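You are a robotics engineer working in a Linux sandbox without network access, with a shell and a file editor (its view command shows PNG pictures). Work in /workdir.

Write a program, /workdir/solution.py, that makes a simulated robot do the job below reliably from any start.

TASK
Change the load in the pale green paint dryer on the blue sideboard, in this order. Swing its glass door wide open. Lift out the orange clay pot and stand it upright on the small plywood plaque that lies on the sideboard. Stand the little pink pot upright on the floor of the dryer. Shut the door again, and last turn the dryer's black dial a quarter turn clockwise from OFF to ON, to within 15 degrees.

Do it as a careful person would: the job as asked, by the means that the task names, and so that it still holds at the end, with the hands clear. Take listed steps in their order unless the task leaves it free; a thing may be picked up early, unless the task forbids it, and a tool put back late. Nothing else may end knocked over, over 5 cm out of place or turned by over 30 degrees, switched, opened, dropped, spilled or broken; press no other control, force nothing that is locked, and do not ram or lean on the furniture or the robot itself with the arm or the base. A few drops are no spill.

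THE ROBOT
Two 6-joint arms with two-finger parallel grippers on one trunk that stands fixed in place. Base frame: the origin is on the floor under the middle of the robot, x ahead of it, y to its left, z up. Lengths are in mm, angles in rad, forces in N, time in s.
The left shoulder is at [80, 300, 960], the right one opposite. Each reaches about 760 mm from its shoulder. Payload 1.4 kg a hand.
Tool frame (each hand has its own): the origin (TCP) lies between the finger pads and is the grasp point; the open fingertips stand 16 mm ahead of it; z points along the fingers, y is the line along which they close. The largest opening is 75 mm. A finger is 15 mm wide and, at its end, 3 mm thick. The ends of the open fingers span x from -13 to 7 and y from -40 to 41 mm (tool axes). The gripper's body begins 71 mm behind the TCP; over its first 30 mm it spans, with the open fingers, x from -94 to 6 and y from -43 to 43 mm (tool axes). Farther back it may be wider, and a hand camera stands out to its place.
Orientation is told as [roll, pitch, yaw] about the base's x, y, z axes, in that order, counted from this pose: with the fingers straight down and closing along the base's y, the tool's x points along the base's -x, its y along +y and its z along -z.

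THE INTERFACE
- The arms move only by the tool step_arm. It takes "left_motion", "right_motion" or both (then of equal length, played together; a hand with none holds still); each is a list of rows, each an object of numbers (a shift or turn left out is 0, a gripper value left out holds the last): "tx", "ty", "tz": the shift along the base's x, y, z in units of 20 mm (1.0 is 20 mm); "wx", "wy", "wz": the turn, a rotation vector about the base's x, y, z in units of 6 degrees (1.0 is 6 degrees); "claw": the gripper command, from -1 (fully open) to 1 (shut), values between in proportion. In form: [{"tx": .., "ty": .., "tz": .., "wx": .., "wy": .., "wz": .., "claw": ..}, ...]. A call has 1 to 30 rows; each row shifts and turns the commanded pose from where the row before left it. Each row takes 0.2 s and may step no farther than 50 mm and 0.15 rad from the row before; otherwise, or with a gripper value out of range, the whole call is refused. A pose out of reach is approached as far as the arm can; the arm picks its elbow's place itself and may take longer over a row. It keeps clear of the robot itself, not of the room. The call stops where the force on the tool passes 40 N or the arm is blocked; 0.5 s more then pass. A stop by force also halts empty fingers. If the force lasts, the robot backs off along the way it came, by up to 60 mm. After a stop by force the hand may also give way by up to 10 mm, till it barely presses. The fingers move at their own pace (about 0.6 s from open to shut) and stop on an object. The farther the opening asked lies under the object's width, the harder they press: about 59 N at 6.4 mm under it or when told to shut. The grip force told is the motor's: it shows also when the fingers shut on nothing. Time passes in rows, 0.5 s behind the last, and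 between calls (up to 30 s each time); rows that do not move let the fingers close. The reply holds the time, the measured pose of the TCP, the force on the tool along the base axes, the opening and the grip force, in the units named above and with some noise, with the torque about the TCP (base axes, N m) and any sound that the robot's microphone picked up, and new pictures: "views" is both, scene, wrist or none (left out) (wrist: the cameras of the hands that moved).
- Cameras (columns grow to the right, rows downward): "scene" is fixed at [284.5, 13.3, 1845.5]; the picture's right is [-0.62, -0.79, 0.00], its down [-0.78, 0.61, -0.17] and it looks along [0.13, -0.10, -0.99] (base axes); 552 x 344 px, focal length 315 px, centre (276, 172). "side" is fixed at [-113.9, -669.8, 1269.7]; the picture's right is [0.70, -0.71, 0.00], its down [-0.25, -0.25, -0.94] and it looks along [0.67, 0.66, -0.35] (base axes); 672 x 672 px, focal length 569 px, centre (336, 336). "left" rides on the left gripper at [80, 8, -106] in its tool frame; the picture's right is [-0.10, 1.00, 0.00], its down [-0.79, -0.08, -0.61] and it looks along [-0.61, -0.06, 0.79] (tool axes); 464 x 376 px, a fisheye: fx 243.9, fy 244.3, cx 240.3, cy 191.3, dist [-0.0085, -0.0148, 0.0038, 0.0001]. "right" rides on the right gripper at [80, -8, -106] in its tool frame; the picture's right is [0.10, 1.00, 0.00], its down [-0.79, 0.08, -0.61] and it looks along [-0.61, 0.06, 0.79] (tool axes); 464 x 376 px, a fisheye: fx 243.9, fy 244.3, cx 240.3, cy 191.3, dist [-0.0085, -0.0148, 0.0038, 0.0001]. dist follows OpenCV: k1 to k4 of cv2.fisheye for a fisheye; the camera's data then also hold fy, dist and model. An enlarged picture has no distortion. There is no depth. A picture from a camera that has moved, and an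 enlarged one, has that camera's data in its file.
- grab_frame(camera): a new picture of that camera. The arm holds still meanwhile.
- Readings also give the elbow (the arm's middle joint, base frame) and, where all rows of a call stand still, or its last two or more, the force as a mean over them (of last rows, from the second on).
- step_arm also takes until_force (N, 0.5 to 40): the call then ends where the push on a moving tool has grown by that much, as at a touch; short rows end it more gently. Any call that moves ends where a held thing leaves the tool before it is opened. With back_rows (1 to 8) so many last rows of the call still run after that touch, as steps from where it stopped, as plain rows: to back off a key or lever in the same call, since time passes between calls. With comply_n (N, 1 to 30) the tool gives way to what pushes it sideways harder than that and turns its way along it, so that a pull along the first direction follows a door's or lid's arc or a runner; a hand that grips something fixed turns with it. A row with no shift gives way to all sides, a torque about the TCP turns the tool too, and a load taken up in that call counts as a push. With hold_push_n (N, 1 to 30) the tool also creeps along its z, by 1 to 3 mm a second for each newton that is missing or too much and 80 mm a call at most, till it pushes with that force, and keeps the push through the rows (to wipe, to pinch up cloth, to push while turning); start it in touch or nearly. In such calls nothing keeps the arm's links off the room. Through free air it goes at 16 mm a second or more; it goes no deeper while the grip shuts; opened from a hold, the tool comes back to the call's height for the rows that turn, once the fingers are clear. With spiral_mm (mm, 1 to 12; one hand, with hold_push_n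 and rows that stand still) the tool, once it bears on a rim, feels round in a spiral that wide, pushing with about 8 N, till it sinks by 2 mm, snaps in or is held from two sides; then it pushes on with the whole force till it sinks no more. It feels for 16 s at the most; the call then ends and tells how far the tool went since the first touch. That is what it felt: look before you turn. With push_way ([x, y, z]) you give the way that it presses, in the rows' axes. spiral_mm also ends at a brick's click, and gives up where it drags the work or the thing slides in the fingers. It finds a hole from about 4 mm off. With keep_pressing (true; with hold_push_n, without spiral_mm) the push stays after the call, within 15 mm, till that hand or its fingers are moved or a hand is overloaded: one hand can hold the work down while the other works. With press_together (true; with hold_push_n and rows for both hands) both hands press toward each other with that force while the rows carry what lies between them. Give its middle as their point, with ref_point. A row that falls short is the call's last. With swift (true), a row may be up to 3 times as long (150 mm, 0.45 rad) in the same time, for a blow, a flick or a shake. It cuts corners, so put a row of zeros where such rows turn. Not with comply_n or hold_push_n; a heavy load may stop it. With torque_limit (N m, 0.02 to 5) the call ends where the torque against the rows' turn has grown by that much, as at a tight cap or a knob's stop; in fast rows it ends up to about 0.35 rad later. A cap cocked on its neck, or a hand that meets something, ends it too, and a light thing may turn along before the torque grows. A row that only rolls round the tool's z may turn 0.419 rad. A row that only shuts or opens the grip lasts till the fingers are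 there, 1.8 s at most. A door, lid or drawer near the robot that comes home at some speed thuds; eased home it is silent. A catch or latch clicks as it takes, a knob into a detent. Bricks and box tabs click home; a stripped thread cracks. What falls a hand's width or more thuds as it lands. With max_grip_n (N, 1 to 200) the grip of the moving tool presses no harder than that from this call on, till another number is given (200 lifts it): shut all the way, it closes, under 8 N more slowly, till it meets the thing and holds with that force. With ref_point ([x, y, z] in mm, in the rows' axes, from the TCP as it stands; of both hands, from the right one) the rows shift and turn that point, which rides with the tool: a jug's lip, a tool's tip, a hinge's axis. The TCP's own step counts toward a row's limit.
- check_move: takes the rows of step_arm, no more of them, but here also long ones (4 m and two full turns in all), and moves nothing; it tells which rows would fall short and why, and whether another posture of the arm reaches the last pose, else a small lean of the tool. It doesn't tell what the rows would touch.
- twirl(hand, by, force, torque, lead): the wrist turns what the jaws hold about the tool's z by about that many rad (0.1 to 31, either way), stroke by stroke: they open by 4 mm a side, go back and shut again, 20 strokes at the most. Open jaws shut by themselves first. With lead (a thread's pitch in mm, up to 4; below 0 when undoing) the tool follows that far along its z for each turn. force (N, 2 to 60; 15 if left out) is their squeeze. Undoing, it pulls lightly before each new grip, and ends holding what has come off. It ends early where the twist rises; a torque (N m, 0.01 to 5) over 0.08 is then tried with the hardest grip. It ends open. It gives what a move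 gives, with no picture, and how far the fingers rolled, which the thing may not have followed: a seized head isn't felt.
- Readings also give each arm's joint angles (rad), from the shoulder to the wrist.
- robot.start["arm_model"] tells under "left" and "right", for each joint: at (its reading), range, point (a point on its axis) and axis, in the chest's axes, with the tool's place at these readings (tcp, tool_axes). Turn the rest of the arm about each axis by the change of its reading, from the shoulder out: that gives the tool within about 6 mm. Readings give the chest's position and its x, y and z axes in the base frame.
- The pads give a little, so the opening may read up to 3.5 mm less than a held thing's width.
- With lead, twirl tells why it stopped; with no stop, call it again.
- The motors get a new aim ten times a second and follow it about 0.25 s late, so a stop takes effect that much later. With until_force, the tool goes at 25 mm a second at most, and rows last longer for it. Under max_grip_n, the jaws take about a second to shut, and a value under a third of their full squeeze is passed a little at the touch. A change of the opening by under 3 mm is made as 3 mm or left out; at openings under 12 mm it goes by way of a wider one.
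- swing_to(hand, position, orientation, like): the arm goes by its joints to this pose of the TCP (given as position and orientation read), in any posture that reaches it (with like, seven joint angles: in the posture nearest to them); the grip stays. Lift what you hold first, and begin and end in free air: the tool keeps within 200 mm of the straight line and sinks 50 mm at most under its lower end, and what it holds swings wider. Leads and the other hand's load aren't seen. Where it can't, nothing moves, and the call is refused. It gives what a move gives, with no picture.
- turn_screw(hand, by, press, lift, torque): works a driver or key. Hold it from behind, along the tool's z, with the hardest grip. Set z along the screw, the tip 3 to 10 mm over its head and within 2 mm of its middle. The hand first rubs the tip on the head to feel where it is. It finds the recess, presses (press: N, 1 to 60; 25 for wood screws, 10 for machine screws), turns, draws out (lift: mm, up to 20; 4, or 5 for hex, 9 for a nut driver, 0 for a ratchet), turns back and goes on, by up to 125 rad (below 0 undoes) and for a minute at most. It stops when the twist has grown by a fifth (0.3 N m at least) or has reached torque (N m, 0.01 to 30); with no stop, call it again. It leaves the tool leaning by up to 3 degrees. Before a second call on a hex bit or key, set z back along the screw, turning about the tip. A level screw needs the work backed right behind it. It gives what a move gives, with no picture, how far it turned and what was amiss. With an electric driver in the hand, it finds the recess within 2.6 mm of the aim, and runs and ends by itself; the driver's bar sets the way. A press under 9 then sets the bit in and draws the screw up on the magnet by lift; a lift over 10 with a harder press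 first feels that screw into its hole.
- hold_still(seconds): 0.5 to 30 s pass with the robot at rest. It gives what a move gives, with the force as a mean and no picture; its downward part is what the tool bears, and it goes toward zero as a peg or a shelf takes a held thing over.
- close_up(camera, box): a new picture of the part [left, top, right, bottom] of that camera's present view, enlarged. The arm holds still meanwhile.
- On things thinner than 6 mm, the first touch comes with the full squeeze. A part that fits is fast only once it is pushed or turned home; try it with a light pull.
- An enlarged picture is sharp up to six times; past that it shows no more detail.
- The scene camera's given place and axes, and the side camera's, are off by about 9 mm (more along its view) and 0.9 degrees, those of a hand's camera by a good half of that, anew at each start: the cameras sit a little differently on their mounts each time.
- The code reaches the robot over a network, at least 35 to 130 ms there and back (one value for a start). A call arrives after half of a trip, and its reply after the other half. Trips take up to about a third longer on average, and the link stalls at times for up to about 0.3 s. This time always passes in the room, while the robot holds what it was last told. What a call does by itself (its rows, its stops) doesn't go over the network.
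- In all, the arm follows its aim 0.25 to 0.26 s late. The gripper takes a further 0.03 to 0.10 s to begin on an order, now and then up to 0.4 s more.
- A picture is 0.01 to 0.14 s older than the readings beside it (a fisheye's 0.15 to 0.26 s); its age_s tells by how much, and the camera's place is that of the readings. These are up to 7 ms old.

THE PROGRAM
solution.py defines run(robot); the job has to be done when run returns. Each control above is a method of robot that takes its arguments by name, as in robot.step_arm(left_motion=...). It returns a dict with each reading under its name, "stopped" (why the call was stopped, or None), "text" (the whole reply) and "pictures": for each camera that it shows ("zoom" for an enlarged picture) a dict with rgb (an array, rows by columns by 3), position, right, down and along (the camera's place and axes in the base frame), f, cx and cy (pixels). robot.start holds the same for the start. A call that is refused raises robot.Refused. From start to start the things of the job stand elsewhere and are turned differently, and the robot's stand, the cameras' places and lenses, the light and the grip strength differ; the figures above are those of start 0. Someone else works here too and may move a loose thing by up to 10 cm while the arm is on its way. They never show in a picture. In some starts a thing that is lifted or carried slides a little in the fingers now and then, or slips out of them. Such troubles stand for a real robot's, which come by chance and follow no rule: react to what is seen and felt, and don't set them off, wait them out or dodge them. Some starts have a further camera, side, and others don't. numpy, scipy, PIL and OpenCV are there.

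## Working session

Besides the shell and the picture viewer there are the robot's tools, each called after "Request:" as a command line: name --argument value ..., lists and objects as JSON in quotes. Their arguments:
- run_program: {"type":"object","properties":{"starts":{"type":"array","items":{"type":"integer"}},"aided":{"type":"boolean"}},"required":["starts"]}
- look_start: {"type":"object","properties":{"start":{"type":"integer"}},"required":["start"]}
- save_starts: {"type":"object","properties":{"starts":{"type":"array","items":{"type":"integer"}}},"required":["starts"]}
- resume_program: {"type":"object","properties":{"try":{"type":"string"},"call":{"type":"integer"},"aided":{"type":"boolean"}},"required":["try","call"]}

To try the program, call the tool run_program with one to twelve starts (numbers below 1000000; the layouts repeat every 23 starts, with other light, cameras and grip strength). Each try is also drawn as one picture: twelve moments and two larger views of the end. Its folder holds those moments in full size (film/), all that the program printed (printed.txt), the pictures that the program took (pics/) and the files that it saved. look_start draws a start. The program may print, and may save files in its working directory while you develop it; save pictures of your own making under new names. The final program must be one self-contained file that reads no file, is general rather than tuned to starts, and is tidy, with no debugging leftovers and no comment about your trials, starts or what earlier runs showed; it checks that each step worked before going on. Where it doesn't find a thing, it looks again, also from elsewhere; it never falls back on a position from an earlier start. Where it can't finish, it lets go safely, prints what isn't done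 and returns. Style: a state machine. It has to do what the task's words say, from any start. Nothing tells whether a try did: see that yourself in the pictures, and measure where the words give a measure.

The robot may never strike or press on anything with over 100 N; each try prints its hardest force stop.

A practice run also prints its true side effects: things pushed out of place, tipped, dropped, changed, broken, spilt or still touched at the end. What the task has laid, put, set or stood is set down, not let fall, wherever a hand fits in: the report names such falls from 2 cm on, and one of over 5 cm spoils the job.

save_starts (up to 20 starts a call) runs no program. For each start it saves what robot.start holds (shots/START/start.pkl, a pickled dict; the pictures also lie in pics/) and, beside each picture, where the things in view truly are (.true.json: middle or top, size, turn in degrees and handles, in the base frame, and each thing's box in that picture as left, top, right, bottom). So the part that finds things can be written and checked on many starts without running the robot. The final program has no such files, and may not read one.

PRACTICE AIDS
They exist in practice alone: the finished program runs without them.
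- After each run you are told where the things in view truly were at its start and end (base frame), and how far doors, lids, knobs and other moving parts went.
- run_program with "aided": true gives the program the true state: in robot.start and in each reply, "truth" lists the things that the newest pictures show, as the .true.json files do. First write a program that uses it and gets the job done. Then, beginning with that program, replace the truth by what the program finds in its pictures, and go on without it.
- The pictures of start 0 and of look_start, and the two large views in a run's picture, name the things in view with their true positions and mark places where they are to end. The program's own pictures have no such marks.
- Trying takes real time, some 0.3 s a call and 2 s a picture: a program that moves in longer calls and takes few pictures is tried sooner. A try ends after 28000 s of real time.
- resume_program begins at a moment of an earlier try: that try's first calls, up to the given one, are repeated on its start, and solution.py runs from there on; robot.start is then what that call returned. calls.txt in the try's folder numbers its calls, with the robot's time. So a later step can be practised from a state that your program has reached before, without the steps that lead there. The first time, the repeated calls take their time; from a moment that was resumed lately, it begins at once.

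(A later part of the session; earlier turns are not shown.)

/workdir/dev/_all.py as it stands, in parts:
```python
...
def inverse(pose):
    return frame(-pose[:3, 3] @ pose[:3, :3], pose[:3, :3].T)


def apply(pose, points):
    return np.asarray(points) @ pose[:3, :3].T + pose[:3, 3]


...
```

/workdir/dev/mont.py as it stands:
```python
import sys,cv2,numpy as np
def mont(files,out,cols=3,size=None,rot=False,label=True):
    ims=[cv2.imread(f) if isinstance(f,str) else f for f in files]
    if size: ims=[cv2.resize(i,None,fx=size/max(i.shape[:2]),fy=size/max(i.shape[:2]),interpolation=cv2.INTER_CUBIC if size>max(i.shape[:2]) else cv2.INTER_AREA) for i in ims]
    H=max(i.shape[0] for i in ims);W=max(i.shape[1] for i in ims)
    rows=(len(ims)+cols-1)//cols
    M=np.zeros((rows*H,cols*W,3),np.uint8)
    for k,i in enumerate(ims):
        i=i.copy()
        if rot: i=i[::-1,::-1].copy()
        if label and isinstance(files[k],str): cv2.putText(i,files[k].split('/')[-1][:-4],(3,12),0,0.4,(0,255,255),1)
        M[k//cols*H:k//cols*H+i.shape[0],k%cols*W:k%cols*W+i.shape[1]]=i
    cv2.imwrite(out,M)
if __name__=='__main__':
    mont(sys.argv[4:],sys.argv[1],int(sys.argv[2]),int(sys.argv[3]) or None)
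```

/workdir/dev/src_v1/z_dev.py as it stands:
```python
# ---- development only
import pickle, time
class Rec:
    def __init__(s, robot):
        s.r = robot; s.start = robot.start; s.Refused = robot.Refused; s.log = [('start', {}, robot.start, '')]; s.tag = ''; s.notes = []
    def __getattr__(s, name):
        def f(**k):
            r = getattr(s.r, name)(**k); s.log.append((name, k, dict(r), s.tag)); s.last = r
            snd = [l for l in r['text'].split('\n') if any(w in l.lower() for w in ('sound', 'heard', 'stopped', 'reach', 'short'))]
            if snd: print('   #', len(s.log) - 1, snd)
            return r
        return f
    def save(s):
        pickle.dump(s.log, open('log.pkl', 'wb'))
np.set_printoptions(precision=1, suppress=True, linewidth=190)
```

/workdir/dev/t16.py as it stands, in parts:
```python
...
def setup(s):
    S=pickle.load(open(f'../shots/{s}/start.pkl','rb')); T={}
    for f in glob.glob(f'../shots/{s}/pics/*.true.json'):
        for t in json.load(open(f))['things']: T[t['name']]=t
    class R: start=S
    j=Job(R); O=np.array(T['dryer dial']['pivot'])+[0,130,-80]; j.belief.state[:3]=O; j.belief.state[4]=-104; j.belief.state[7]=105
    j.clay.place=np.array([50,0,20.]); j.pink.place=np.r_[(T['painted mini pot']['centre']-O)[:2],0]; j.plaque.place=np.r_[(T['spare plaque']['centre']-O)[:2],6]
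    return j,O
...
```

```bash
cd /workdir; cat src/f_plan.py; cat src/z_dev.py
```

```text
# ---------------------------------------------------------------- keeping clear

def shell(*sections):
    """Points on the surface of a body through rectangular sections, each given as z, two x and two y."""
    points = []
    for near, far in zip(sections, sections[1:]):
        cuts = np.linspace(near, far, int(abs(near[0] - far[0]) / 15) + 2)
        for k, (z, *sides) in enumerate(cuts):
            xs, ys = np.meshgrid(*(np.linspace(a, b, int(abs(b - a) / 16) + 2) for a, b in (sides[:2], sides[2:])))
            outer = np.isin(xs, sides[:2]) | np.isin(ys, sides[2:]) | (k == 0)
            points.append(np.c_[xs[outer], ys[outer], np.full(outer.sum(), z)])
    return np.vstack(points)


def hand(width):
    """Points on a gripper, its wrist and its camera, in the tool's frame."""
    finger = shell((16, -6, 7, 0, 3), (-20, -42, 8, 0, 14), (-54, -96, 8, 0, 26), (-66, -96, 8, 0, 28)) + Y * width / 2
    camera = [[85 + 14 * np.cos(a), y, -113 + 14 * np.sin(a)] for a in np.arange(0, 2 * np.pi, np.pi / 4) for y in (-21, 0, 21)]
    return np.vstack([finger, finger * [1, -1, 1], camera, np.linspace([0, 0, -122], [75, 0, -112], 6),
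                      shell((-70, -94, 8, -44, 44), (-85, -94, 8, -44, 44)), shell((-85, -92, 8, -22, 22), (-105, -90, 8, -22, 22)),
                      shell((-85, -65, -12, -28, 28), (-143, -65, -12, -28, 28)), shell((-143, -142, -12, -35, 35), (-215, -142, -12, -35, 35))])


def strain(clearances, ease):
    """The cost of passing obstacles at these distances; it fades over some times the ease."""
    return 2000 * np.exp(-clearances / ease).sum(-1)


Grasp = namedtuple('Grasp', 'cost pose held approach')


class Room:
    """Chooses grasps and ways that keep a hand and its load clear of what stands about."""
    # Ways from a grasp outward: how far back and how far up.
    LEVEL = (0, 0), (22, 4), (45, 12), (62, 30), (78, 55)
    STEEP = (0, 0), (12, 16), (30, 34), (48, 48), (68, 62)
    DEEP = (0, 0), (25, 0), (55, 2), (90, 12), (120, 45)
    # Kinds of grasp: extra cost, way in, pitches, and the rise, roll and shortfall of the grip.
    GRASPS = [(0, LEVEL, (27, 30, 33, 37, 42, 49), .25, 0, 0), (80, LEVEL, (24, 27, 30, 33, 37, 42, 49), .4, 0, 0),
              (80, STEEP, (32, 37, 42, 49, 57, 67), .25, 0, 0), (130, STEEP, (32, 37, 42, 49, 57), .42, 9, 0),
              (130, STEEP, (32, 37, 42, 49, 57), .42, -9, 0), (190, STEEP, (32, 37, 42, 49, 57), .42, 16, 0),
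              (190, STEEP, (32, 37, 42, 49, 57), .42, -16, 0), (200, DEEP, (22, 24, 27, 30), .45, 0, 7),
              (250, DEEP, (18, 20, 22), .6, 0, 9), (300, DEEP, (14, 16), .72, 0, 11)]
    TIGHT, TOO_TIGHT = 400, 1300

    def __init__(self, belief, pots, plaque):
        self.belief, self.pots, self.plaque = belief, pots, plaque

    def obstacles(self, ignored):
        """Each one's frame, its box and the radius by which that is widened sideways."""
        front, back, end = self.belief.state[[Belief.FRONT, Belief.BACK, Belief.END]]
        boxes = [np.array([[front, -1000, -400], [back, end, 0]]), KNOB]
        for axis, side in ((0, 1), (1, 0), (1, 1), (2, 0), (2, 1)):
            boxes.append(BODY.copy())
            boxes[-1][1 - side, axis] = CAVITY[side, axis]
        found = [(np.eye(4), box, 0) for box in boxes] + [(swung(self.belief.door), box, 0) for box in (DOOR, HANDLE)]
        for thing in (*self.pots, self.plaque):
            if thing.place is not None and thing is not ignored:
                foot = thing.place * [1, 1, thing is not self.plaque]
                found.append((frame(foot), np.outer([0, thing.height], Z), thing.radius))
        return found

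    def clearances(self, poses, points, ignored=None):
        """How far points that ride on each of the poses stay from each obstacle."""
        poses, points, columns = np.array(poses), np.c_[points, np.ones(len(points))].T.astype(np.float32), []
        for pose, box, radius in self.obstacles(ignored):
            local = (frame(-box.mean(0)) @ inverse(pose) @ poses)[:, :3].astype(np.float32) @ points
            x, y, z = np.square((np.abs(local) - np.float32(np.ptp(box, axis=0)[:, None] / 2)).clip(0)).transpose(1, 0, 2)
            level = np.square((np.sqrt(x + y) - radius).clip(0)) if radius else x + y
            columns.append(np.sqrt((level + z).min(1)))
        return np.stack(columns, 1)

    def ground(self, thing):
        """The places at which a thing may stand."""
        front, back, end = self.belief.state[[Belief.FRONT, Belief.BACK, Belief.END]]
        xs, ys = np.meshgrid(np.arange(front, back, 5), np.arange(-720, end, 5))
        places = np.c_[xs.ravel(), ys.ravel(), np.zeros(xs.size)]
        inside, covered = (((places > box[0]) & (places < box[1]))[:, :2].all(1) for box in (CAVITY, BODY))
        places[inside, 2] = FLOOR
        places = places[inside | ~covered]
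        if thing is self.plaque:
            places = places[places[:, 2] == 0] + Z * thing.height
        elif self.plaque.place is not None:
            places[apart(places, self.plaque.place) < 35, 2] = self.plaque.height
        return places

    def grasp(self, arm, pot, held, places, approach, limit):
        """The best upright pose of a pot, on one of the places, that an open hand reaches and leaves freely."""
        options = [(rank, turned, upright(place, arm.bearing(place) + turned))
                   for rank, place in enumerate(places) for turned in range(-48, 49, 6)]
        ways = [[backed(pose @ inverse(held), *step) for step in ((0, 4), *approach)] for _, _, pose in options]
        gaps = self.clearances(np.concatenate(ways), hand(pot.opening), pot).reshape(len(ways), len(ways[0]), -1).min(1)
        costs = strain(gaps, 2.5) + [6 * rank + (turned / 9) ** 2 for rank, turned, _ in options]
        for k in np.argsort(costs):
            if costs[k] < limit and arm.reaches([shifted(ways[k][0], 8 * X + 4 * Z), *ways[k]]):
                return Grasp(costs[k], options[k][2], held, approach)
        return None

    def transfer(self, arm, pot, places, limit):
        """The best grasp of a pot that lets the arm set it on one of the places, or None."""
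        options = []
        for extra, approach, pitches, *grip in self.GRASPS:
            if any(option.cost < 2.2 * extra for option in options):
                break
            for pitch in pitches:
                take = self.grasp(arm, pot, pot.grip(pitch, *grip), [pot.place], approach, limit)
                put = take and self.grasp(arm, pot, take.held, places, self.LEVEL, self.TIGHT)
                if put:
                    options.append(take._replace(cost=take.cost + put.cost + extra + ((pitch - 38) / 4) ** 2))
        return min(options, key=lambda option: option.cost, default=None)

    def carriage(self, arm, goal):
        """The tool's poses on the lowest clear way that takes the held pot to just over an upright pose."""
        start, tool = arm.pose @ arm.held, inverse(arm.held)
        points = np.vstack([apply(tool, hand(arm.reading.width)), arm.pot.hull()])
        heights = np.array([12, 18, 24, 26, 29, 33, 42, 54, 68, 82])
        (x0, y0), (x1, y1), options = start[:2, 3], goal[:2, 3], []
        for lane in [None] + [-78, -66, -45, -15, 20] * int(abs(y1 - y0) > 40):
            corners = np.array([[x0, y0], [x1, y1]] if lane is None else [[x0, y0], [lane, y0], [lane, y1], [x1, y1]])
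            track = np.vstack([np.linspace(a, b, int(apart(a, b) / 12) + 1, endpoint=False) for a, b in zip(corners, corners[1:])] + [[x1, y1]])
            strides = np.r_[0, apart(track[1:], track[:-1])]
            progress = np.r_[0, np.cumsum(np.abs(np.diff(track, axis=0)) @ [.2, 1] + 1e-6)]
            yaws = np.interp(progress, progress[[0, -1]], [heading(start), heading(goal)])
            poses = np.array([[upright([*place, height], yaw) for height in heights] for place, yaw in zip(track, yaws)])
            costs = strain(self.clearances(np.concatenate(poses), points, arm.pot), 2).reshape(len(track), -1) + heights
            chosen = range(len(track)), ndimage.maximum_filter1d(costs.argmin(1), 3)
            if costs[chosen][2:].max(initial=0) < self.TOO_TIGHT:
                options.append((costs[chosen] @ strides, [pose @ tool for pose in poses[chosen]]))
        for _, way in sorted(options, key=lambda option: option[0]):
            if arm.reaches(way):
                return way
        raise Trouble(f'there is no clear way for the {arm.pot.name}')

    def passage(self, arm, goal):
        """The poses of the best way of an empty hand to a pose: straight, or back, up, over and down."""
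        start, points, options = arm.pose, hand(arm.reading.width), []
        for out, into, height in product((0, 55), (0, 55), (0, 120, 200, 290)):
            ends = [backed(start, out), backed(goal, into)]
            tops = [shifted(pose, Z * max(0, height - pose[2, 3])) for pose in ends]
            corners = [start, ends[0], *tops, ends[1], goal]
            way = [start] + through(corners, 18)
            gaps = self.clearances(way, points)
            if (gaps >= np.minimum(3, gaps[0] - 1)).all():
                options.append((len(way) + strain(gaps, 4).sum(), corners))
        for _, corners in sorted(options, key=lambda option: option[0]):
            way = through(corners, 22)
            if arm.reaches(way):
                return way
        raise Trouble(f'there is no clear way for the {arm.side} hand')




# ---- development only
import pickle, time
np.set_printoptions(precision=1, suppress=True, linewidth=190)
class Rec:
    def __init__(s, robot):
        s.r = robot; s.start = robot.start; s.Refused = robot.Refused; s.log = [('start', {}, robot.start, '')]; s.notes = []; s.T = {}; s.O = None; s.looks = []; s.last = robot.start
        s.take(robot.start)
        if s.T: s.O = np.array(s.T['dryer dial']['pivot']) + [0, 130, -80]
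    def take(s, r): s.T.update({t['name']: t for t in r.get('truth', [])})
    def true(s, name):
        t = s.T.get({'orange pot': 'spare clay pot', 'pink pot': 'painted mini pot', 'plaque': 'spare plaque'}[name])
        if not t: return None
        p = np.r_[np.array(t['centre'][:2]) - s.O[:2], t['foot_top_z'][name == 'plaque'] - 800]
        if name == 'plaque': y = np.radians(t['yaw']); p -= [3 * np.cos(y), 3 * np.sin(y), 0]
        return p
    def note(s, *a, show=False):
        t = ' '.join(str(x) for x in a); s.notes.append(f"[{len(s.log) - 1} {s.last['time_s']:.0f}s] {t}")
        if show: print(s.notes[-1])
    def __getattr__(s, name):
        def f(**k):
            r = getattr(s.r, name)(**k); s.log.append((name, k, dict(r), '')); s.last = r; s.take(r)
            snd = [l for l in r['text'].split('\n') if any(w in l.lower() for w in ('sound', 'heard', 'stopped', 'reach', 'short'))]
            if snd: s.note('#', snd, show='click' not in str(snd))
            return r
        return f
def run(robot):
    rec = Rec(robot); job = Job(rec)
    def wrap(cls, name, before=None, after=None):
        f = getattr(cls, name)
        def g(self, *a, **k):
            if before: before(self, *a, **k)
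            r = f(self, *a, **k)
            if after: after(self, r, *a, **k)
            return r
        setattr(cls, name, g)
    fits = []
    wrap(Matcher, 'fit', after=lambda m, r, *a, **k: fits.append(r))
    for n in ('survey', 'open_door', 'unload', 'load', 'shut_door', 'switch_on', 'recover', 'withdraw'): wrap(Job, n, lambda j, n=n: rec.note('==', n))
    last = {}
    def looked(j, p, arm, **k):
        for th in (j.clay, j.pink, j.plaque):
            t = rec.true(th.name)
            if t is None: continue
            if th in last and apart(t, last[th]) > 4 and not (last.get('held') is th or arm.pot is th): rec.note('MOVED', th.name, last[th], t, 'hand', arm.pose[:3, 3], show=True)
            last[th] = t
        last['held'] = arm.pot
        f = fits[-1]; rec.looks.append(dict(k=len(rec.log) - 1, side=arm.side, C=j.belief.camera(p), M=j.belief.mount(p), tool=arm.pose, state=j.belief.state.copy(), cover=j.belief.cover.copy(), bodies=j.bodies(), fit=tuple(f), T=dict(rec.T), O=rec.O, held=arm.held if arm.pot else None))
        rec.note('look', arm.side, f.found.sum(), f.seen.sum(), arm.pose[:3, 3], 'w', arm.reading.width, 'F', arm.reading.force, 'door %.1f' % j.belief.door, rec.T.get('dryer door', {}).get('now'))
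    wrap(Job, 'look', after=looked)
    def sighted(j, r, thing, p):
        t = rec.true(thing.name); e = None if t is None or not r else thing.place - t
        rec.note('   sight', thing.name, thing.place if r else None, 'true', t, 'err', e, show=e is not None and np.abs(e).max() > 7)
    wrap(Job, 'sight', after=sighted)
    wrap(Job, 'take', lambda j, arm, pot, p: rec.note('take', arm.side, pot.name, pot.place, f'{p.cost:.0f}/y{heading(p.pose):.0f}/p{np.degrees(np.arcsin(-p.held[2,2])):.0f}/h{inverse(p.held)[2,3]:.0f}/r{np.degrees(np.arcsin(p.held[1,2])):.0f}/a{p.approach[1][1]}', show=True))
    def inspected(j, p, arm):
        P = arm.pose @ arm.held; t = rec.true(arm.pot.name)
        if last.get('origin') is arm.origin and (np.linalg.norm(gap(last['h'], arm.held)[:3]) > 4 or t is not None and np.linalg.norm(t - P[:3, 3]) > 6): rec.note('SLID', arm.pot.name, gap(last['h'], arm.held) * [1, 1, 1, 57, 57, 57], 'err', t is not None and P[:3, 3] - t, show=True)
        last['origin'], last['h'] = arm.origin, arm.held
        rec.note('   held', arm.held[:3, 3], 'at', P[:3, 3], 'lean', np.degrees(P[:2, 2]), 'true', t, rec.T.get('spare clay pot' if arm.pot is j.clay else 'painted mini pot', {}).get('tilt'))
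    wrap(Job, 'inspect', after=inspected)
    wrap(Job, 'let_go', lambda j, arm: rec.note('let_go', (arm.pose @ arm.held)[:3, 3], arm.reading.force))
    wrap(Job, 'peek', lambda j, arm: rec.note('peek'))
    wrap(Belief, 'dial', after=lambda b, r, p: rec.note('dial', r, rec.T.get('dryer dial', {}).get('now')))
    wrap(Arm, 'close', after=lambda a, r, f: rec.note('close', r))
    wrap(Arm, 'learn', lambda a: rec.note('      miss', gap(a.reading.pose, a.chain.forward(a.goal))[:3]))
    wrap(Trouble, '__init__', lambda t, why: rec.note('TROUBLE', why))
    try: job.run()
    finally:
        print('calls', len(rec.log), 'time', rec.last['time_s'])
        pickle.dump(rec.log, open('log.pkl', 'wb')); pickle.dump(rec.looks, open('looks.pkl', 'wb')); open('notes.txt', 'w').write('\n'.join(rec.notes) + '\n')
```

```bash
cd /workdir; cat src/g_job.py
```

```text
# ---------------------------------------------------------------- the job

def on_handle(angle):
    """The tool's pose when it holds the handle of a door that is open by so many degrees."""
    return aim(apply(swung(angle), GRIP), -15 - .28 * angle, 18)


class Job:
    """The state machine: each state looks, does or checks one step, and returns the state that follows."""
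    STEPS = ['open the door', 'stand the orange pot on the plaque', 'stand the pink pot in the dryer', 'shut the door', 'turn the dial']
    WIDE = 106
    INSIDE = [[x, y, FLOOR] for x in (54, 46, 39) for y in (5, -12, 22)]
    STAGE = [[x, y, 0] for x in (-54, -64) for y in (-20, -50, 10)]
    SURVEY = [([330, 220, 1000], 18, 16), ([300, 260, 1040], 10, 8), ([330, 170, 1040], 28, 20), ([290, 300, 1000], 0, 20)]
    LOOKOUTS = [('right', [-130, -310, 190], 0, 50), ('right', [-150, -450, 150], -10, 50), ('left', [-120, 10, 110], -12, 33),
                ('right', [-160, -220, 130], 5, 50), ('right', [-200, -90, 150], 15, 50), ('left', [-210, 30, 270], -15, 60),
                ('right', [-190, -560, 170], -25, 50), ('right', [-50, -330, 150], 10, 40)]

    def __init__(self, robot):
        self.robot, self.belief = robot, Belief(robot.start)
        self.arms = {side: Arm(robot, side, self.belief) for side in ('left', 'right')}
        self.left, self.right = self.arms.values()
        self.clay, self.pink, self.plaque = clay_pot(), pink_pot(), Plaque()
        self.room = Room(self.belief, [self.clay, self.pink], self.plaque)
        self.active, self.oriented, self.done = None, False, 0

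    def run(self):
        state, troubles = self.survey, 0
        for _ in range(80):
            try:
                state = state()
            except (Trouble, self.robot.Refused) as trouble:
                print('Trouble:', trouble)
                state, troubles = self.recover, troubles + 1
            if state is None or troubles > 10:
                break
        self.withdraw()
        print('Not done: ' + ', '.join(self.STEPS[self.done:]) if self.STEPS[self.done:] else 'The job is done.')

    def next_step(self):
        return [self.open_door, self.unload, self.load, self.shut_door, self.switch_on, None][self.done]

    def advance(self):
        self.done += 1
        return self.next_step()

    # ------------------------------------------------------------ states

    def survey(self):
        """Each hand finds its own fingertips and the dryer."""
        for arm in self.arms.values() if self.active else ():
            self.park(arm)
        for arm in self.arms.values():
            calibrated = False
            for k, (place, yaw, pitch) in enumerate(self.SURVEY):
                arm.drive(blend(arm.command, aim(np.multiply(place, [1, arm.sign, 1]), -yaw * arm.sign, pitch), 30))
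                picture = arm.picture()
                calibrated = calibrated or self.belief.calibrate(picture)
                if self.belief.rediscover(picture) if self.active else (calibrated or k > 1) and self.belief.acquire(picture):
                    break
            else:
                raise Trouble(f'the {arm.side} hand does not see the dryer')
        self.oriented = True
        return self.next_step()

    def open_door(self):
        if self.belief.door > 95:
            return self.advance()
        self.seek(self.pink, self.plaque)
        self.swing(self.WIDE)
        return self.open_door

    def unload(self):
        self.seek(self.clay, self.plaque)
        if apart(self.clay.place, self.plaque.place) < 12:
            return self.advance()
        self.shift(self.clay, lambda: [self.plaque.place])
        return self.unload

    def load(self):
        self.seek(self.pink)
        if (np.abs(self.pink.place - [80, 5, FLOOR]) < [52, 65, 5]).all():
            return self.advance()
        self.shift(self.pink, lambda: self.INSIDE)
        return self.load

    def shut_door(self):
        if self.belief.door < 2.5:
            return self.advance()
        self.swing(-2)
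        return self.shut_door

    def switch_on(self):
        arm = self.right
        front = aim(DIAL - 85 * X, 0, 20)
        self.travel(arm, front, 30)
        angle = self.belief.dial(self.look(arm, must_match=True))
        if angle is None:
            arm.reach(backed(front, -25, 12))
            angle = self.belief.dial(self.look(arm, must_match=True))
        if angle is None:
            raise Trouble("the dial's mark does not show")
        if angle > 81:
            return self.advance()
        self.twist(arm, angle)
        return self.switch_on

    def recover(self):
        """Free the working hand, and take up the first step that is not done."""
        arm = self.active
        if arm and arm.pot:
            with suppress(Trouble, self.robot.Refused):
                self.bring(arm, lambda: [*self.STAGE, arm.origin])
            self.release(arm)
        elif arm:
            arm.open(75 if 0 < self.done < 3 else 45)
        return self.next_step() if self.oriented else self.survey

    # ------------------------------------------------------------ looking

    def bodies(self, ignored=None):
        poses = {pot: frame(pot.place) for pot in self.room.pots if pot.known}
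        poses.update({arm.pot: arm.pose @ arm.held for arm in self.arms.values() if arm.pot})
        return [apply(pose, pot.hull()) for pot, pose in poses.items() if pot is not ignored]

    def look(self, arm, must_match=False):
        picture = arm.picture()
        if not self.belief.observe(picture, self.bodies()) and must_match:
            self.oriented = False
            raise Trouble('the dryer does not show where it was expected')
        return picture

    def sight(self, thing, picture):
        """Find a thing in a picture, near its place if that is known and in view; tells whether it shows."""
        view = inverse(self.belief.camera(picture))
        picture, places = picture.without(self.bodies(thing), view, 3), self.room.ground(thing)
        if thing.known:
            if sample(picture.free, picture.project(apply(view, thing.place + thing.probes()[0]))[None]).mean() < .5:
                return False
            places = places[apart(places, thing.place) < 130]
        return thing.find(picture, view, places)

    def lookouts(self, thing):
        """The arms and poses from which to look for a thing, the most promising first."""
        spot = thing.place if thing.place is not None else np.array([0, 0 if thing is self.clay else -320, 0])
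        found = [(self.arms[side], aim(*pose)) for side, *pose in sorted(self.LOOKOUTS, key=lambda lookout: abs(lookout[1][1] - spot[1]))]
        if thing.place is not None and spot[2] < FLOOR - 3:
            found.insert(0, (self.active, backed(aim(spot, self.active.bearing(spot), 48), 100, 120)))
        return [(arm, pose) for arm, pose in found if arm.reaches([pose]) and self.room.clearances([pose], hand(75)).min() > 15]

    def seek(self, *things):
        """Look from one place after another for those of the things whose place is not known."""
        for thing in things:
            for arm, pose in [] if thing.known else self.lookouts(thing):
                self.travel(arm, pose)
                picture = self.look(arm)
                for other in things:
                    if not other.known:
                        self.sight(other, picture)
                if thing.known:
                    break
            if not thing.known:
                raise Trouble(f'the {thing.name} is not to be found')

    def lose(self, thing, why):
        thing.known = False
        raise Trouble(f'the {thing.name} {why}')

    # ------------------------------------------------------------ moving

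    def park(self, arm):
        if not arm.parked:
            arm.follow(self.room.passage(arm, inverse(self.belief.site()) @ aim([320, 300 * arm.sign, 1080], 0, 35)))
            arm.parked = True

    def travel(self, arm, pose, width=75):
        """Bring an empty hand to a pose, with the other one out of the way."""
        self.park(self.right if arm is self.left else self.left)
        self.active = arm
        if np.linalg.norm(gap(arm.pose, pose)[:3]) > 8:
            arm.follow(self.room.passage(arm, pose))
        arm.open(width)

    def swing(self, goal):
        """Take the door by its handle and swing it to an angle."""
        arm = self.left
        self.travel(arm, backed(on_handle(self.belief.door), 90, 25), 45)
        self.look(arm, must_match=True)
        arm.reach(backed(on_handle(self.belief.door), 40), tolerance=5)
        self.look(arm, must_match=True)
        start = self.belief.door
        arm.reach(on_handle(start), tolerance=2.5)
        self.oriented = False
        try:
            if not 6 < arm.close(20) < 15:
                raise Trouble("the fingers missed the door's handle")
            angles = np.r_[-2:10:1, 10:self.WIDE + 1:3]
            angles = angles[angles > start] if goal > start else angles[angles < start][::-1]
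            arm.follow([on_handle(angle) for angle in [*angles, goal]])
            self.oriented = arm.reading.width > 6
        finally:
            self.belief.expect_door(min(range(111), key=lambda angle: apart(apply(swung(angle), GRIP), arm.pose[:3, 3])), 3)
            arm.open(45)
            arm.move(backed(arm.pose, 55), 10)
        if not self.oriented:
            raise Trouble("the door's handle slipped out of the fingers")
        self.look(arm, must_match=True)

    def twist(self, arm, angle):
        """Take the dial by its ridge and turn it from this angle to its stop."""
        def turned(grasp, degrees):
            return about(DIAL, X * np.radians(degrees)) @ grasp
        angle = angle if angle > 10 else 0
        for yaw, pitch in product((0, -5, -10, -15), (12, 18)):
            grasp = aim(DIAL + [-30, 0, 1], yaw, pitch)
            way = [turned(grasp, degrees) for degrees in np.linspace(angle, 93, 24)]
            out = [shifted(way[-1], -20 * X), shifted(turned(grasp, 45), -40 * X), aim(DIAL - 85 * X, 0, 20)]
            if arm.reaches([*way, turned(grasp, 98), shifted(out[0], -15 * X)]):
                break
        arm.reach(shifted(way[0], -24 * X), tolerance=3)
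        self.look(arm, must_match=True)
        arm.reach(way[0], 6, 1.5)
        if not 6 < arm.close(20) < 16:
            raise Trouble('the fingers missed the dial')
        arm.follow(way)
        arm.open(30)
        arm.follow(through([arm.pose, *out], 12))

    def shift(self, pot, goals):
        """Carry a pot to one of the goals, or else to where a better grasp can be taken."""
        for limit in (Room.TIGHT, Room.TOO_TIGHT):
            plans = []
            for targets, extra in ((goals, 0), (lambda: self.STAGE, 120 if apart(pot.place, self.STAGE[0]) > 35 else 1000)):
                for arm in sorted(self.arms.values(), key=lambda arm: abs(arm.bearing(pot.place))):
                    grasp = None if any(cost < extra + 150 for cost, *_ in plans) else self.room.transfer(arm, pot, targets(), limit)
                    if grasp:
                        plans.append((grasp.cost + extra, arm, grasp, targets))
            if plans:
                _, arm, grasp, targets = min(plans, key=lambda plan: plan[0])
                if self.take(arm, pot, grasp):
                    self.bring(arm, targets)
                    self.release(arm)
                return
        self.lose(pot, 'cannot be reached')

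    def take(self, arm, pot, grasp):
        """Close in on a pot, looking at each stage, and grip it; gives up where it stands elsewhere by now."""
        def stage(k):
            return backed(frame(pot.place, grasp.pose[:3, :3]) @ inverse(grasp.held), *grasp.approach[k])
        self.travel(arm, stage(4), pot.opening)
        for k, tolerance in ((2, 4), (0, 2)):
            if not self.sight(pot, self.look(arm)):
                self.lose(pot, 'is not where it stood')
            if apart(pot.place, grasp.pose[:3, 3]) > 12:
                return False
            arm.reach(stage(k), tolerance=tolerance, by=[stage(k + 1)])
        if abs(arm.close(15) - (2 * pot.radius - 2.5)) > 4:
            arm.open(pot.opening)
            arm.follow(through([arm.pose, *map(stage, range(1, 5))], 10))
            self.lose(pot, 'was missed by the fingers')
        arm.pot, arm.origin, arm.held = pot, pot.place, inverse(arm.pose) @ frame(pot.place, grasp.pose[:3, :3])
        arm.reach(shifted(arm.pose, 6 * Z), 4, 4)
        return True

    def inspect(self, arm):
        """See that a pot is still in the hand, and how it lies there."""
        pot, picture = arm.pot, self.look(arm)
        pot.lay((arm.pose @ arm.held)[:3, 3])
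        if arm.reading.width < pot.radius:
            raise Trouble(f'the {pot.name} slipped out of the fingers')
        held = pot.in_hand(picture, self.belief.mount(picture), arm.held)
        if held is not None:
            arm.held = moved(arm.held, gap(arm.held, held) * [1, 1, 1, 0, 1, 0])
        return picture

    def bring(self, arm, goals):
        """Carry the held pot in short stretches, looking after each, to just over one of the goals."""
        pot, sure = arm.pot, False
        for _ in range(14):
            picture = self.inspect(arm)
            for other in self.room.pots:
                if other is not pot and other.known and apart(other.place, pot.place) < 200:
                    self.sight(other, picture)
            if apart(goals()[0], self.plaque.place) < 1 and apart(pot.place, self.plaque.place) < 200:
                seen = self.sight(self.plaque, picture)
                if not seen and not sure and apart(pot.place, self.plaque.place) < 75:
                    seen = self.peek(arm)
                sure = apart(pot.place, self.plaque.place) < 75 and (seen or sure)
            put = self.room.grasp(arm, pot, arm.held, goals(), Room.LEVEL, Room.TOO_TIGHT)
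            if put is None:
                raise Trouble(f'the {pot.name} cannot be set down as it is held')
            if np.abs(gap(arm.pose @ arm.held, put.pose)[:3] / [4, 4, 24]).max() < 1:
                return
            way = self.room.carriage(arm, put.pose)
            count = len(way) if len(way) < 9 else min(14, len(way) - 5)
            arm.follow(through([arm.pose, *way[:count]], 13))
            arm.learn()
        raise Trouble(f'the {pot.name} does not get to its place')

    def peek(self, arm):
        """Raise the hand with its load until its camera sees the plaque."""
        for _ in range(3):
            arm.move(shifted(arm.pose, 20 * Z), 10)
            if self.sight(self.plaque, self.inspect(arm)):
                return True
        self.lose(self.plaque, 'is not where it lay')

    def let_go(self, arm):
        """Lower the held pot onto what is under it, and open the hand."""
        pot, foot = arm.pot, arm.pose @ arm.held
        places = self.room.ground(pot)
        ground = places[apart(places, foot[:3, 3]).argmin(), 2]
        with suppress(Trouble, self.robot.Refused):
            for _ in range(3 * (arm.reading.width > pot.radius)):
                arm.move(upright([*foot[:2, 3], ground - 2], heading(foot)) @ inverse(arm.held), 4)
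                arm.learn()
                if (arm.pose @ arm.held)[2, 3] < ground + 1.5:
                    break
        pot.lay(np.r_[(arm.pose @ arm.held)[:2, 3], ground])
        arm.pot = None
        arm.open(pot.opening)

    def release(self, arm):
        """Set the held pot down, draw back, and see that it stands."""
        pot = arm.pot
        self.let_go(arm)
        arm.follow(through([backed(arm.pose, *step) for step in Room.LEVEL], 10))
        picture = self.look(arm)
        if not self.sight(pot, picture):
            self.lose(pot, 'does not stand where it left the hand')
        if apart(pot.place, self.plaque.place) < 100:
            self.plaque.known = self.sight(self.plaque, picture)

    def withdraw(self):
        for arm in self.arms.values() if self.active else ():
            with suppress(Trouble, self.robot.Refused):
                if arm.pot:
                    self.let_go(arm)
                self.park(arm)


def run(robot):
    Job(robot).run()
```

```bash
cd /workdir; cat dev/t16.py dev/t21.py dev/lib.py dev/lay.py; ls runs | tr '\n' ' '; cat solution.py | tail -80
```

```text
from lib import *
import os
def setup(s):
    S=pickle.load(open(f'../shots/{s}/start.pkl','rb')); T={}
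    for f in glob.glob(f'../shots/{s}/pics/*.true.json'):
        for t in json.load(open(f))['things']: T[t['name']]=t
    class R: start=S
    j=Job(R); O=np.array(T['dryer dial']['pivot'])+[0,130,-80]; j.belief.state[:3]=O; j.belief.state[4]=-104; j.belief.state[7]=105
    j.clay.place=np.array([50,0,20.]); j.pink.place=np.r_[(T['painted mini pot']['centre']-O)[:2],0]; j.plaque.place=np.r_[(T['spare plaque']['centre']-O)[:2],6]
    return j,O
def show(p): return '-' if not p else f'{p.cost:.0f}/y{heading(p.pose):.0f}/p{np.degrees(np.arcsin(-p.held[2,2])):.0f}/h{inverse(p.held)[2,3]:.0f}/r{np.degrees(np.arcsin(p.held[1,2])):.0f}/a{p.approach[1][1]}'
if __name__=='__main__':
  for s in (0,1,2,5,11,12,20):
    j,O=setup(s); t=time.time(); r=j.room; L,R=j.left,j.right; Q=[j.plaque.place]
    out=[show(r.transfer(R,j.clay,Q,400)),show(r.transfer(L,j.clay,Q,400)),show(r.transfer(L,j.clay,j.STAGE,400))]
    j.clay.place=np.array(j.STAGE[0],float); out+=[show(r.transfer(R,j.clay,Q,400)),'|']; j.clay.place=j.plaque.place; P=j.pink.place
    out+=[show(r.transfer(R,j.pink,j.INSIDE,400)),show(r.transfer(L,j.pink,j.INSIDE,400)),show(r.transfer(R,j.pink,j.STAGE,400))]
    j.pink.place=np.array(j.STAGE[0],float); out+=[show(r.transfer(L,j.pink,j.INSIDE,400))]
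    print(s,O[:2],P[:2],Q[0][:2],*out,f'{time.time()-t:.0f}s',flush=True)
from t16 import *
for s in map(int,sys.argv[1:]):
    j,O=setup(s); r=j.room; print(s,O)
    for x in (35,55,70,85,100,115,130):
        row=[]
        for y in (-55,-47,-25,5,40,57,65):
            j.clay.place=np.array([x,y,20.]); ps=[(r.transfer(a,j.clay,j.STAGE[:2],1500),a.side[0]) for a in (j.left,j.right)]
            p=min(ps,key=lambda p:p[0].cost if p[0] else 1e9); row.append(f'{p[1]}{show(p[0])[:-3].replace("/r0",""):20}')
        print(x,*row,flush=True)
import glob,pickle,sys,time,json
src=''.join(open(f).read() for f in sorted(glob.glob('/workdir/src/[a-y]_*.py')))
if open('/workdir/dev/_all.py').read()!=src: open('/workdir/dev/_all.py','w').write(src)
from _all import *
from mont import mont
np.set_printoptions(precision=1,suppress=True,linewidth=190)
def draw(pic,fits=None,s=1.5,text=''):
    im=pic.rgb[...,::-1].copy(); im[pic.free==0]=im[pic.free==0]*.7+[60,20,20]
    im=cv2.resize(im.clip(0,255).astype(np.uint8),None,fx=s,fy=s,interpolation=cv2.INTER_CUBIC)
    for f in fits or [pic.fit]:
        for u,v,i in zip(f.pixels,f.seen,f.found):
            if v: cv2.circle(im,tuple(((u*s-.5)*16).astype(int)),16,(0,255,0) if i else (0,0,255),-1,cv2.LINE_AA,4)
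    im=im[::-1,::-1].copy(); cv2.putText(im,text,(3,14),0,.5,(0,255,255),1); return im
import json,glob,pickle,numpy as np
for s in range(23):
    T={}
    for f in glob.glob(f'shots/{s}/pics/*.true.json'):
        for t in json.load(open(f))['things']: T[t['name']]=t
    d=pickle.load(open(f'shots/{s}/start.pkl','rb'))
    dr=T['dryer door']; 
    print(s,list(d['pictures']),'piv',dr['pivot'],'h',dr['handles'][0],'dial',T['dryer dial']['pivot'],T['dryer dial']['axis'])
    print('    clay',T.get('spare clay pot',{}).get('centre'),T.get('spare clay pot',{}).get('size'),'pink',T['painted mini pot']['centre'],T['painted mini pot']['size'],'plq',T['spare plaque']['centre'],T['spare plaque']['yaw'],T['spare plaque']['size'], [k for k in T if k not in('dryer door','dryer dial','spare clay pot','painted mini pot','spare plaque')])
    print('    L',d['left_position'],'R',d['right_position'],'chest',d['chest position'],d['chest axes'][0],'scene',d['pictures']['scene']['position'],d['pictures']['scene']['f'],d['pictures']['scene']['rgb'].shape)
003_start0 004_start0 005_start0 005_start1 005_start2 006_start0 006_start1 006_start10 006_start11 006_start2 006_start3 006_start4 006_start5 006_start6 006_start7 006_start8 006_start9 007_start0 008_start0 009_start0 009_start1 010_start0 010_start11 010_start5 011_start0 011_start1 011_start2 011_start3 011_start4 011_start5 012_start10 012_start12 012_start13 012_start14 012_start15 012_start16 012_start17 012_start18 012_start6 012_start7 012_start8 012_start9 013_start0 014_start11 014_start12 014_start17 014_start19 014_start20 014_start21 014_start22 014_start23 014_start24 014_start5 014_start7 014_start8 015_start0 016_start20             if put is None:
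                raise Trouble(f'the {pot.name} cannot be set down as it is held')
            if np.abs(gap(arm.pose @ arm.held, put.pose)[:3] / [4, 4, 24]).max() < 1:
                return
            way = self.room.carriage(arm, put.pose)
            count = len(way) if len(way) < 9 else min(14, len(way) - 5)
            arm.follow(through([arm.pose, *way[:count]], 13))
            arm.learn()
        raise Trouble(f'the {pot.name} does not get to its place')

    def peek(self, arm):
        """Raise the hand with its load until its camera sees the plaque."""
        for _ in range(3):
            arm.move(shifted(arm.pose, 20 * Z), 10)
            if self.sight(self.plaque, self.inspect(arm)):
                return True
        self.lose(self.plaque, 'is not where it lay')

    def let_go(self, arm):
        """Lower the held pot onto what is under it, and open the hand."""
        pot, foot = arm.pot, arm.pose @ arm.held
        places = self.room.ground(pot)
        ground = places[apart(places, foot[:3, 3]).argmin(), 2]
        with suppress(Trouble, self.robot.Refused):
            for _ in range(3 * (arm.reading.width > pot.radius)):
                arm.move(upright([*foot[:2, 3], ground - 2], heading(foot)) @ inverse(arm.held), 4)
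                arm.learn()
                if (arm.pose @ arm.held)[2, 3] < ground + 1.5:
                    break
        pot.lay(np.r_[(arm.pose @ arm.held)[:2, 3], ground])
        arm.pot = None
        arm.open(pot.opening)

    def release(self, arm):
        """Set the held pot down, draw back, and see that it stands."""
        pot = arm.pot
        self.let_go(arm)
        arm.follow(through([backed(arm.pose, *step) for step in Room.LEVEL], 10))
        picture = self.look(arm)
        if not self.sight(pot, picture):
            self.lose(pot, 'does not stand where it left the hand')
        if apart(pot.place, self.plaque.place) < 100:
            self.plaque.known = self.sight(self.plaque, picture)

    def withdraw(self):
        for arm in self.arms.values() if self.active else ():
            with suppress(Trouble, self.robot.Refused):
                if arm.pot:
                    self.let_go(arm)
                self.park(arm)


def run(robot):
    Job(robot).run()

import pickle
def run(robot):
    j = Job(robot); j.survey(); j.open_door()
    while j.done < 1: j.open_door()
    for _ in range(4):
        if j.done < 2: j.unload()
    out = []
    L, R = j.left, j.right
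    for arm, place, yaw, pitch, ways in ((L, [80, 5, 62], 0, 18, (Z, -Z, X, Y, -Y)), (L, [80, -10, 62], -20, 18, (-Y, X)), (L, [90, 5, 72], -5, 13, (Z, -Z, X)),
                                         (L, [70, 5, 52], -5, 25, (Z, X)), (L, [60, -15, 55], -32, 22, (-Y,)), (R, [80, 20, 62], 20, 18, (Y, X, Z))):
        P = aim(place, yaw, pitch)
        try:
            j.travel(arm, backed(P, 130, 40), 70); j.look(arm)
            arm.reach(backed(P, 60), by=[backed(P, 95, 12)]); j.look(arm)
            for way in ways:
                arm.reach(P); j.look(arm); arm.reach(P); rows = []; f0 = None
                for k in range(1, 30):
                    goal = shifted(P, way * 2.5 * k); arm.follow([goal]); lag = np.abs(arm.goal - arm.reading.joints)
                    rows.append((arm.pose, goal, arm.reading.force, arm.reading))
                    if (goal - arm.pose)[:3, 3] @ way > 7.5 or np.linalg.norm(gap(arm.pose, goal)[3:]) > .07: break
                j.look(arm)
                out.append((arm.side, place, yaw, pitch, way, [(j.belief.tool(arm.side, r[3]), r[1], r[2]) for r in rows], j.belief.state.copy()))
            arm.reach(P); arm.follow(through([arm.pose, backed(P, 60), backed(P, 95, 12), backed(P, 130, 40)], 10))
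        except Trouble as t: print(place, yaw, pitch, t)
    pickle.dump(out, open('probe.pkl', 'wb'))
```

```bash
cd /workdir/dev; cat > t23.py <<'EOF'
from t16 import *
for s in range(23):
    j,O=setup(s); print(s,O,j.pink.place[:2],j.plaque.place[:2], 'chest', j.robot.start['chest position'])
j,O=setup(0); c=j.left.chain
print(c.points, c.axes, c.tool, c.rest, c.range)
print(apply(inverse(c.tool),c.points))
EOF
python t23.py; cat ../runs/016_start20/printed.txt | head -40; tail -30 ../runs/016_start20/calls.txt | cut -c1-200
```

```text
0 [640.   0. 800.] [ -32. -244.] [ -56. -412.] chest [0.1, -0.0, 960.1]
1 [590. 100. 800.] [  -7. -275.] [ -41. -464.] chest [0.2, 0.1, 960.0]
2 [640. 100. 800.] [  75. -242.] [ -48. -502.] chest [-0.1, -0.1, 960.0]
3 [640.   0. 800.] [ -12. -282.] [ -56. -489.] chest [0.1, -0.1, 960.0]
4 [640.   0. 800.] [ -23. -229.] [ -23. -436.] chest [-0.0, -0.1, 960.1]
5 [640.  50. 800.] [  91. -231.] [ -32. -379.] chest [0.1, -0.1, 960.1]
6 [640.  50. 800.] [  35. -248.] [ -23. -431.] chest [-0.0, 0.0, 959.9]
7 [640.  50. 800.] [ -68. -280.] [ -66. -390.] chest [-0.1, 0.1, 959.9]
8 [640.  50. 800.] [  37. -245.] [ -67. -490.] chest [0.0, 0.1, 960.1]
9 [590. 100. 800.] [ -67. -261.] [ -64. -457.] chest [0.1, 0.2, 960.2]
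10 [640.  50. 800.] [ -67. -279.] [ -36. -373.] chest [0.0, 0.1, 960.1]
11 [590. 100. 800.] [  25. -217.] [ -63. -333.] chest [-0.0, -0.0, 960.0]
12 [590.  50. 800.] [ -64. -198.] [ -28. -425.] chest [0.0, 0.1, 960.1]
13 [640.  50. 800.] [  -7. -243.] [ -44. -524.] chest [0.0, 0.0, 960.2]
14 [640.  50. 800.] [ -67. -339.] [ -63. -450.] chest [0.0, -0.2, 959.9]
15 [590. 100. 800.] [ -78. -210.] [ -33. -349.] chest [-0.0, 0.1, 960.0]
16 [640.  50. 800.] [ -57. -167.] [ -38. -462.] chest [0.2, 0.1, 960.0]
17 [640.   0. 800.] [ -14. -272.] [ -42. -441.] chest [-0.1, 0.0, 959.9]
18 [640.  50. 800.] [  -6. -281.] [ -39. -376.] chest [-0.1, -0.2, 959.9]
19 [640.   0. 800.] [  16. -275.] [ -77. -497.] chest [0.0, 0.0, 959.9]
20 [640. 100. 800.] [ -72. -130.] [ -54. -294.] chest [0.2, -0.0, 960.1]
21 [640.  50. 800.] [ -78. -168.] [ -35. -502.] chest [-0.3, -0.1, 960.1]
22 [640.   0. 800.] [  44. -268.] [ -61. -425.] chest [0.1, -0.1, 959.9]
[[ 60.  300.  -40.9]
 [ 80.  300.    0. ]
 [102.3 300.  263.1]
 [349.7 299.9 312.2]
 [389.3 299.9 238.3]
 [349.9 300.1 202.9]] [[ 0.  0. -1.]
 [ 0.  1.  0.]
 [ 0.  1.  0.]
 [ 0.  1.  0.]
 [ 1. -0.  0.]
 [-0. -0.  1.]] [[ -1.    0.    0.  306.1]
 [  0.    1.    0.  301. ]
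 [ -0.    0.   -1.   71.9]
 [  0.    0.    0.    1. ]] [ 0.   0.1  1.5  1.5  1.6 -0. ] [[-2.6  3. ]
 [-1.5  2. ]
 [ 0.5  3. ]
 [-1.5  1.5]
 [ 0.1  3.1]
 [-2.   2. ]]
[[ 246.3   -3.   112.3]
 [ 226.2   -2.7   71.4]
 [ 203.4   -1.3 -191.6]
 [ -44.1    0.3 -240.2]
 [ -83.5    0.2 -166.2]
 [ -44.1   -0.  -130.9]]
[80, 5, 62] 0 18 the left hand was stopped: stopped in row 2 (left hand): the arm was blocked (forearm on something outside); the commanded pose is now the measured one
[80, -10, 62] -20 18 the left hand was stopped: stopped in row 2 (left hand): the arm was blocked (forearm on something outside); the commanded pose is now the measured one
Traceback (most recent call last):
  File "solution.py", line 1377, in run
    j.look(arm)
    ~~~~~~^^^^^
  File "solution.py", line 1140, in look
    if not self.belief.observe(picture, self.bodies()) and must_match:
           ~~~~~~~~~~~~~~~~~~~^^^^^^^^^^^^^^^^^^^^^^^^
  File "solution.py", line 521, in observe
    fit = matcher.fit(self.state, self.cover, 1.5)
  File "solution.py", line 330, in fit
    state = self.search(prior, cover) if start is None else start
            ~~~~~~~~~~~^^^^^^^^^^^^^^
  File "solution.py", line 307, in search
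    places, normals, colours, jacobian = self.linearise(state)
                                         ~~~~~~~~~~~~~~^^^^^^^
  File "solution.py", line 287, in linearise
    parts = self.edges(state)
  File "solution.py", line 520, in <lambda>
    matcher = Matcher(picture, poses, lambda state: self.visible(self.camera(picture, state)[:3, 3], state, sideboard), self.steps)
                                                    ~~~~~~~~~~~~^^^^^^^^^^^^^^^^^^^^^^^^^^^^^^^^^^^^^^^^^^^^^^^^^^^^^^
  File "solution.py", line 496, in visible
    parts = [body_edges(eye, angle < 25), door_edges(apply(to_door, eye), angle < 25),
             ~~~~~~~~~~^^^^^^^^^^^^^^^^^
  File "solution.py", line 384, in body_edges
    box = outline(BODY, eye, GREEN, ROUNDING)
  File "solution.py", line 372, in outline
    return np.vstack(edges)
           ~~~~~~~~~^^^^^^^
ValueError: need at least one array to concatenate
178 241.7 s step_arm
179 242.6 s step_arm
180 243.6 s step_arm
181 244.5 s step_arm
182 245.5 s step_arm
183 246.4 s step_arm
184 247.4 s step_arm
185 248.4 s step_arm
186 249.3 s step_arm
187 250.3 s step_arm
188 251.3 s step_arm
189 252.2 s step_arm
190 253.2 s step_arm
191 254.2 s step_arm
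192 255.1 s step_arm
193 256.1 s step_arm
194 257.0 s step_arm
195 258.0 s step_arm
196 258.9 s step_arm
197 259.9 s step_arm
198 260.9 s step_arm
199 261.8 s step_arm
200 262.8 s step_arm
201 263.8 s step_arm
202 264.7 s step_arm
203 265.7 s step_arm
204 266.6 s step_arm
205 267.6 s step_arm
206 268.6 s step_arm
207 269.3 s step_arm
```

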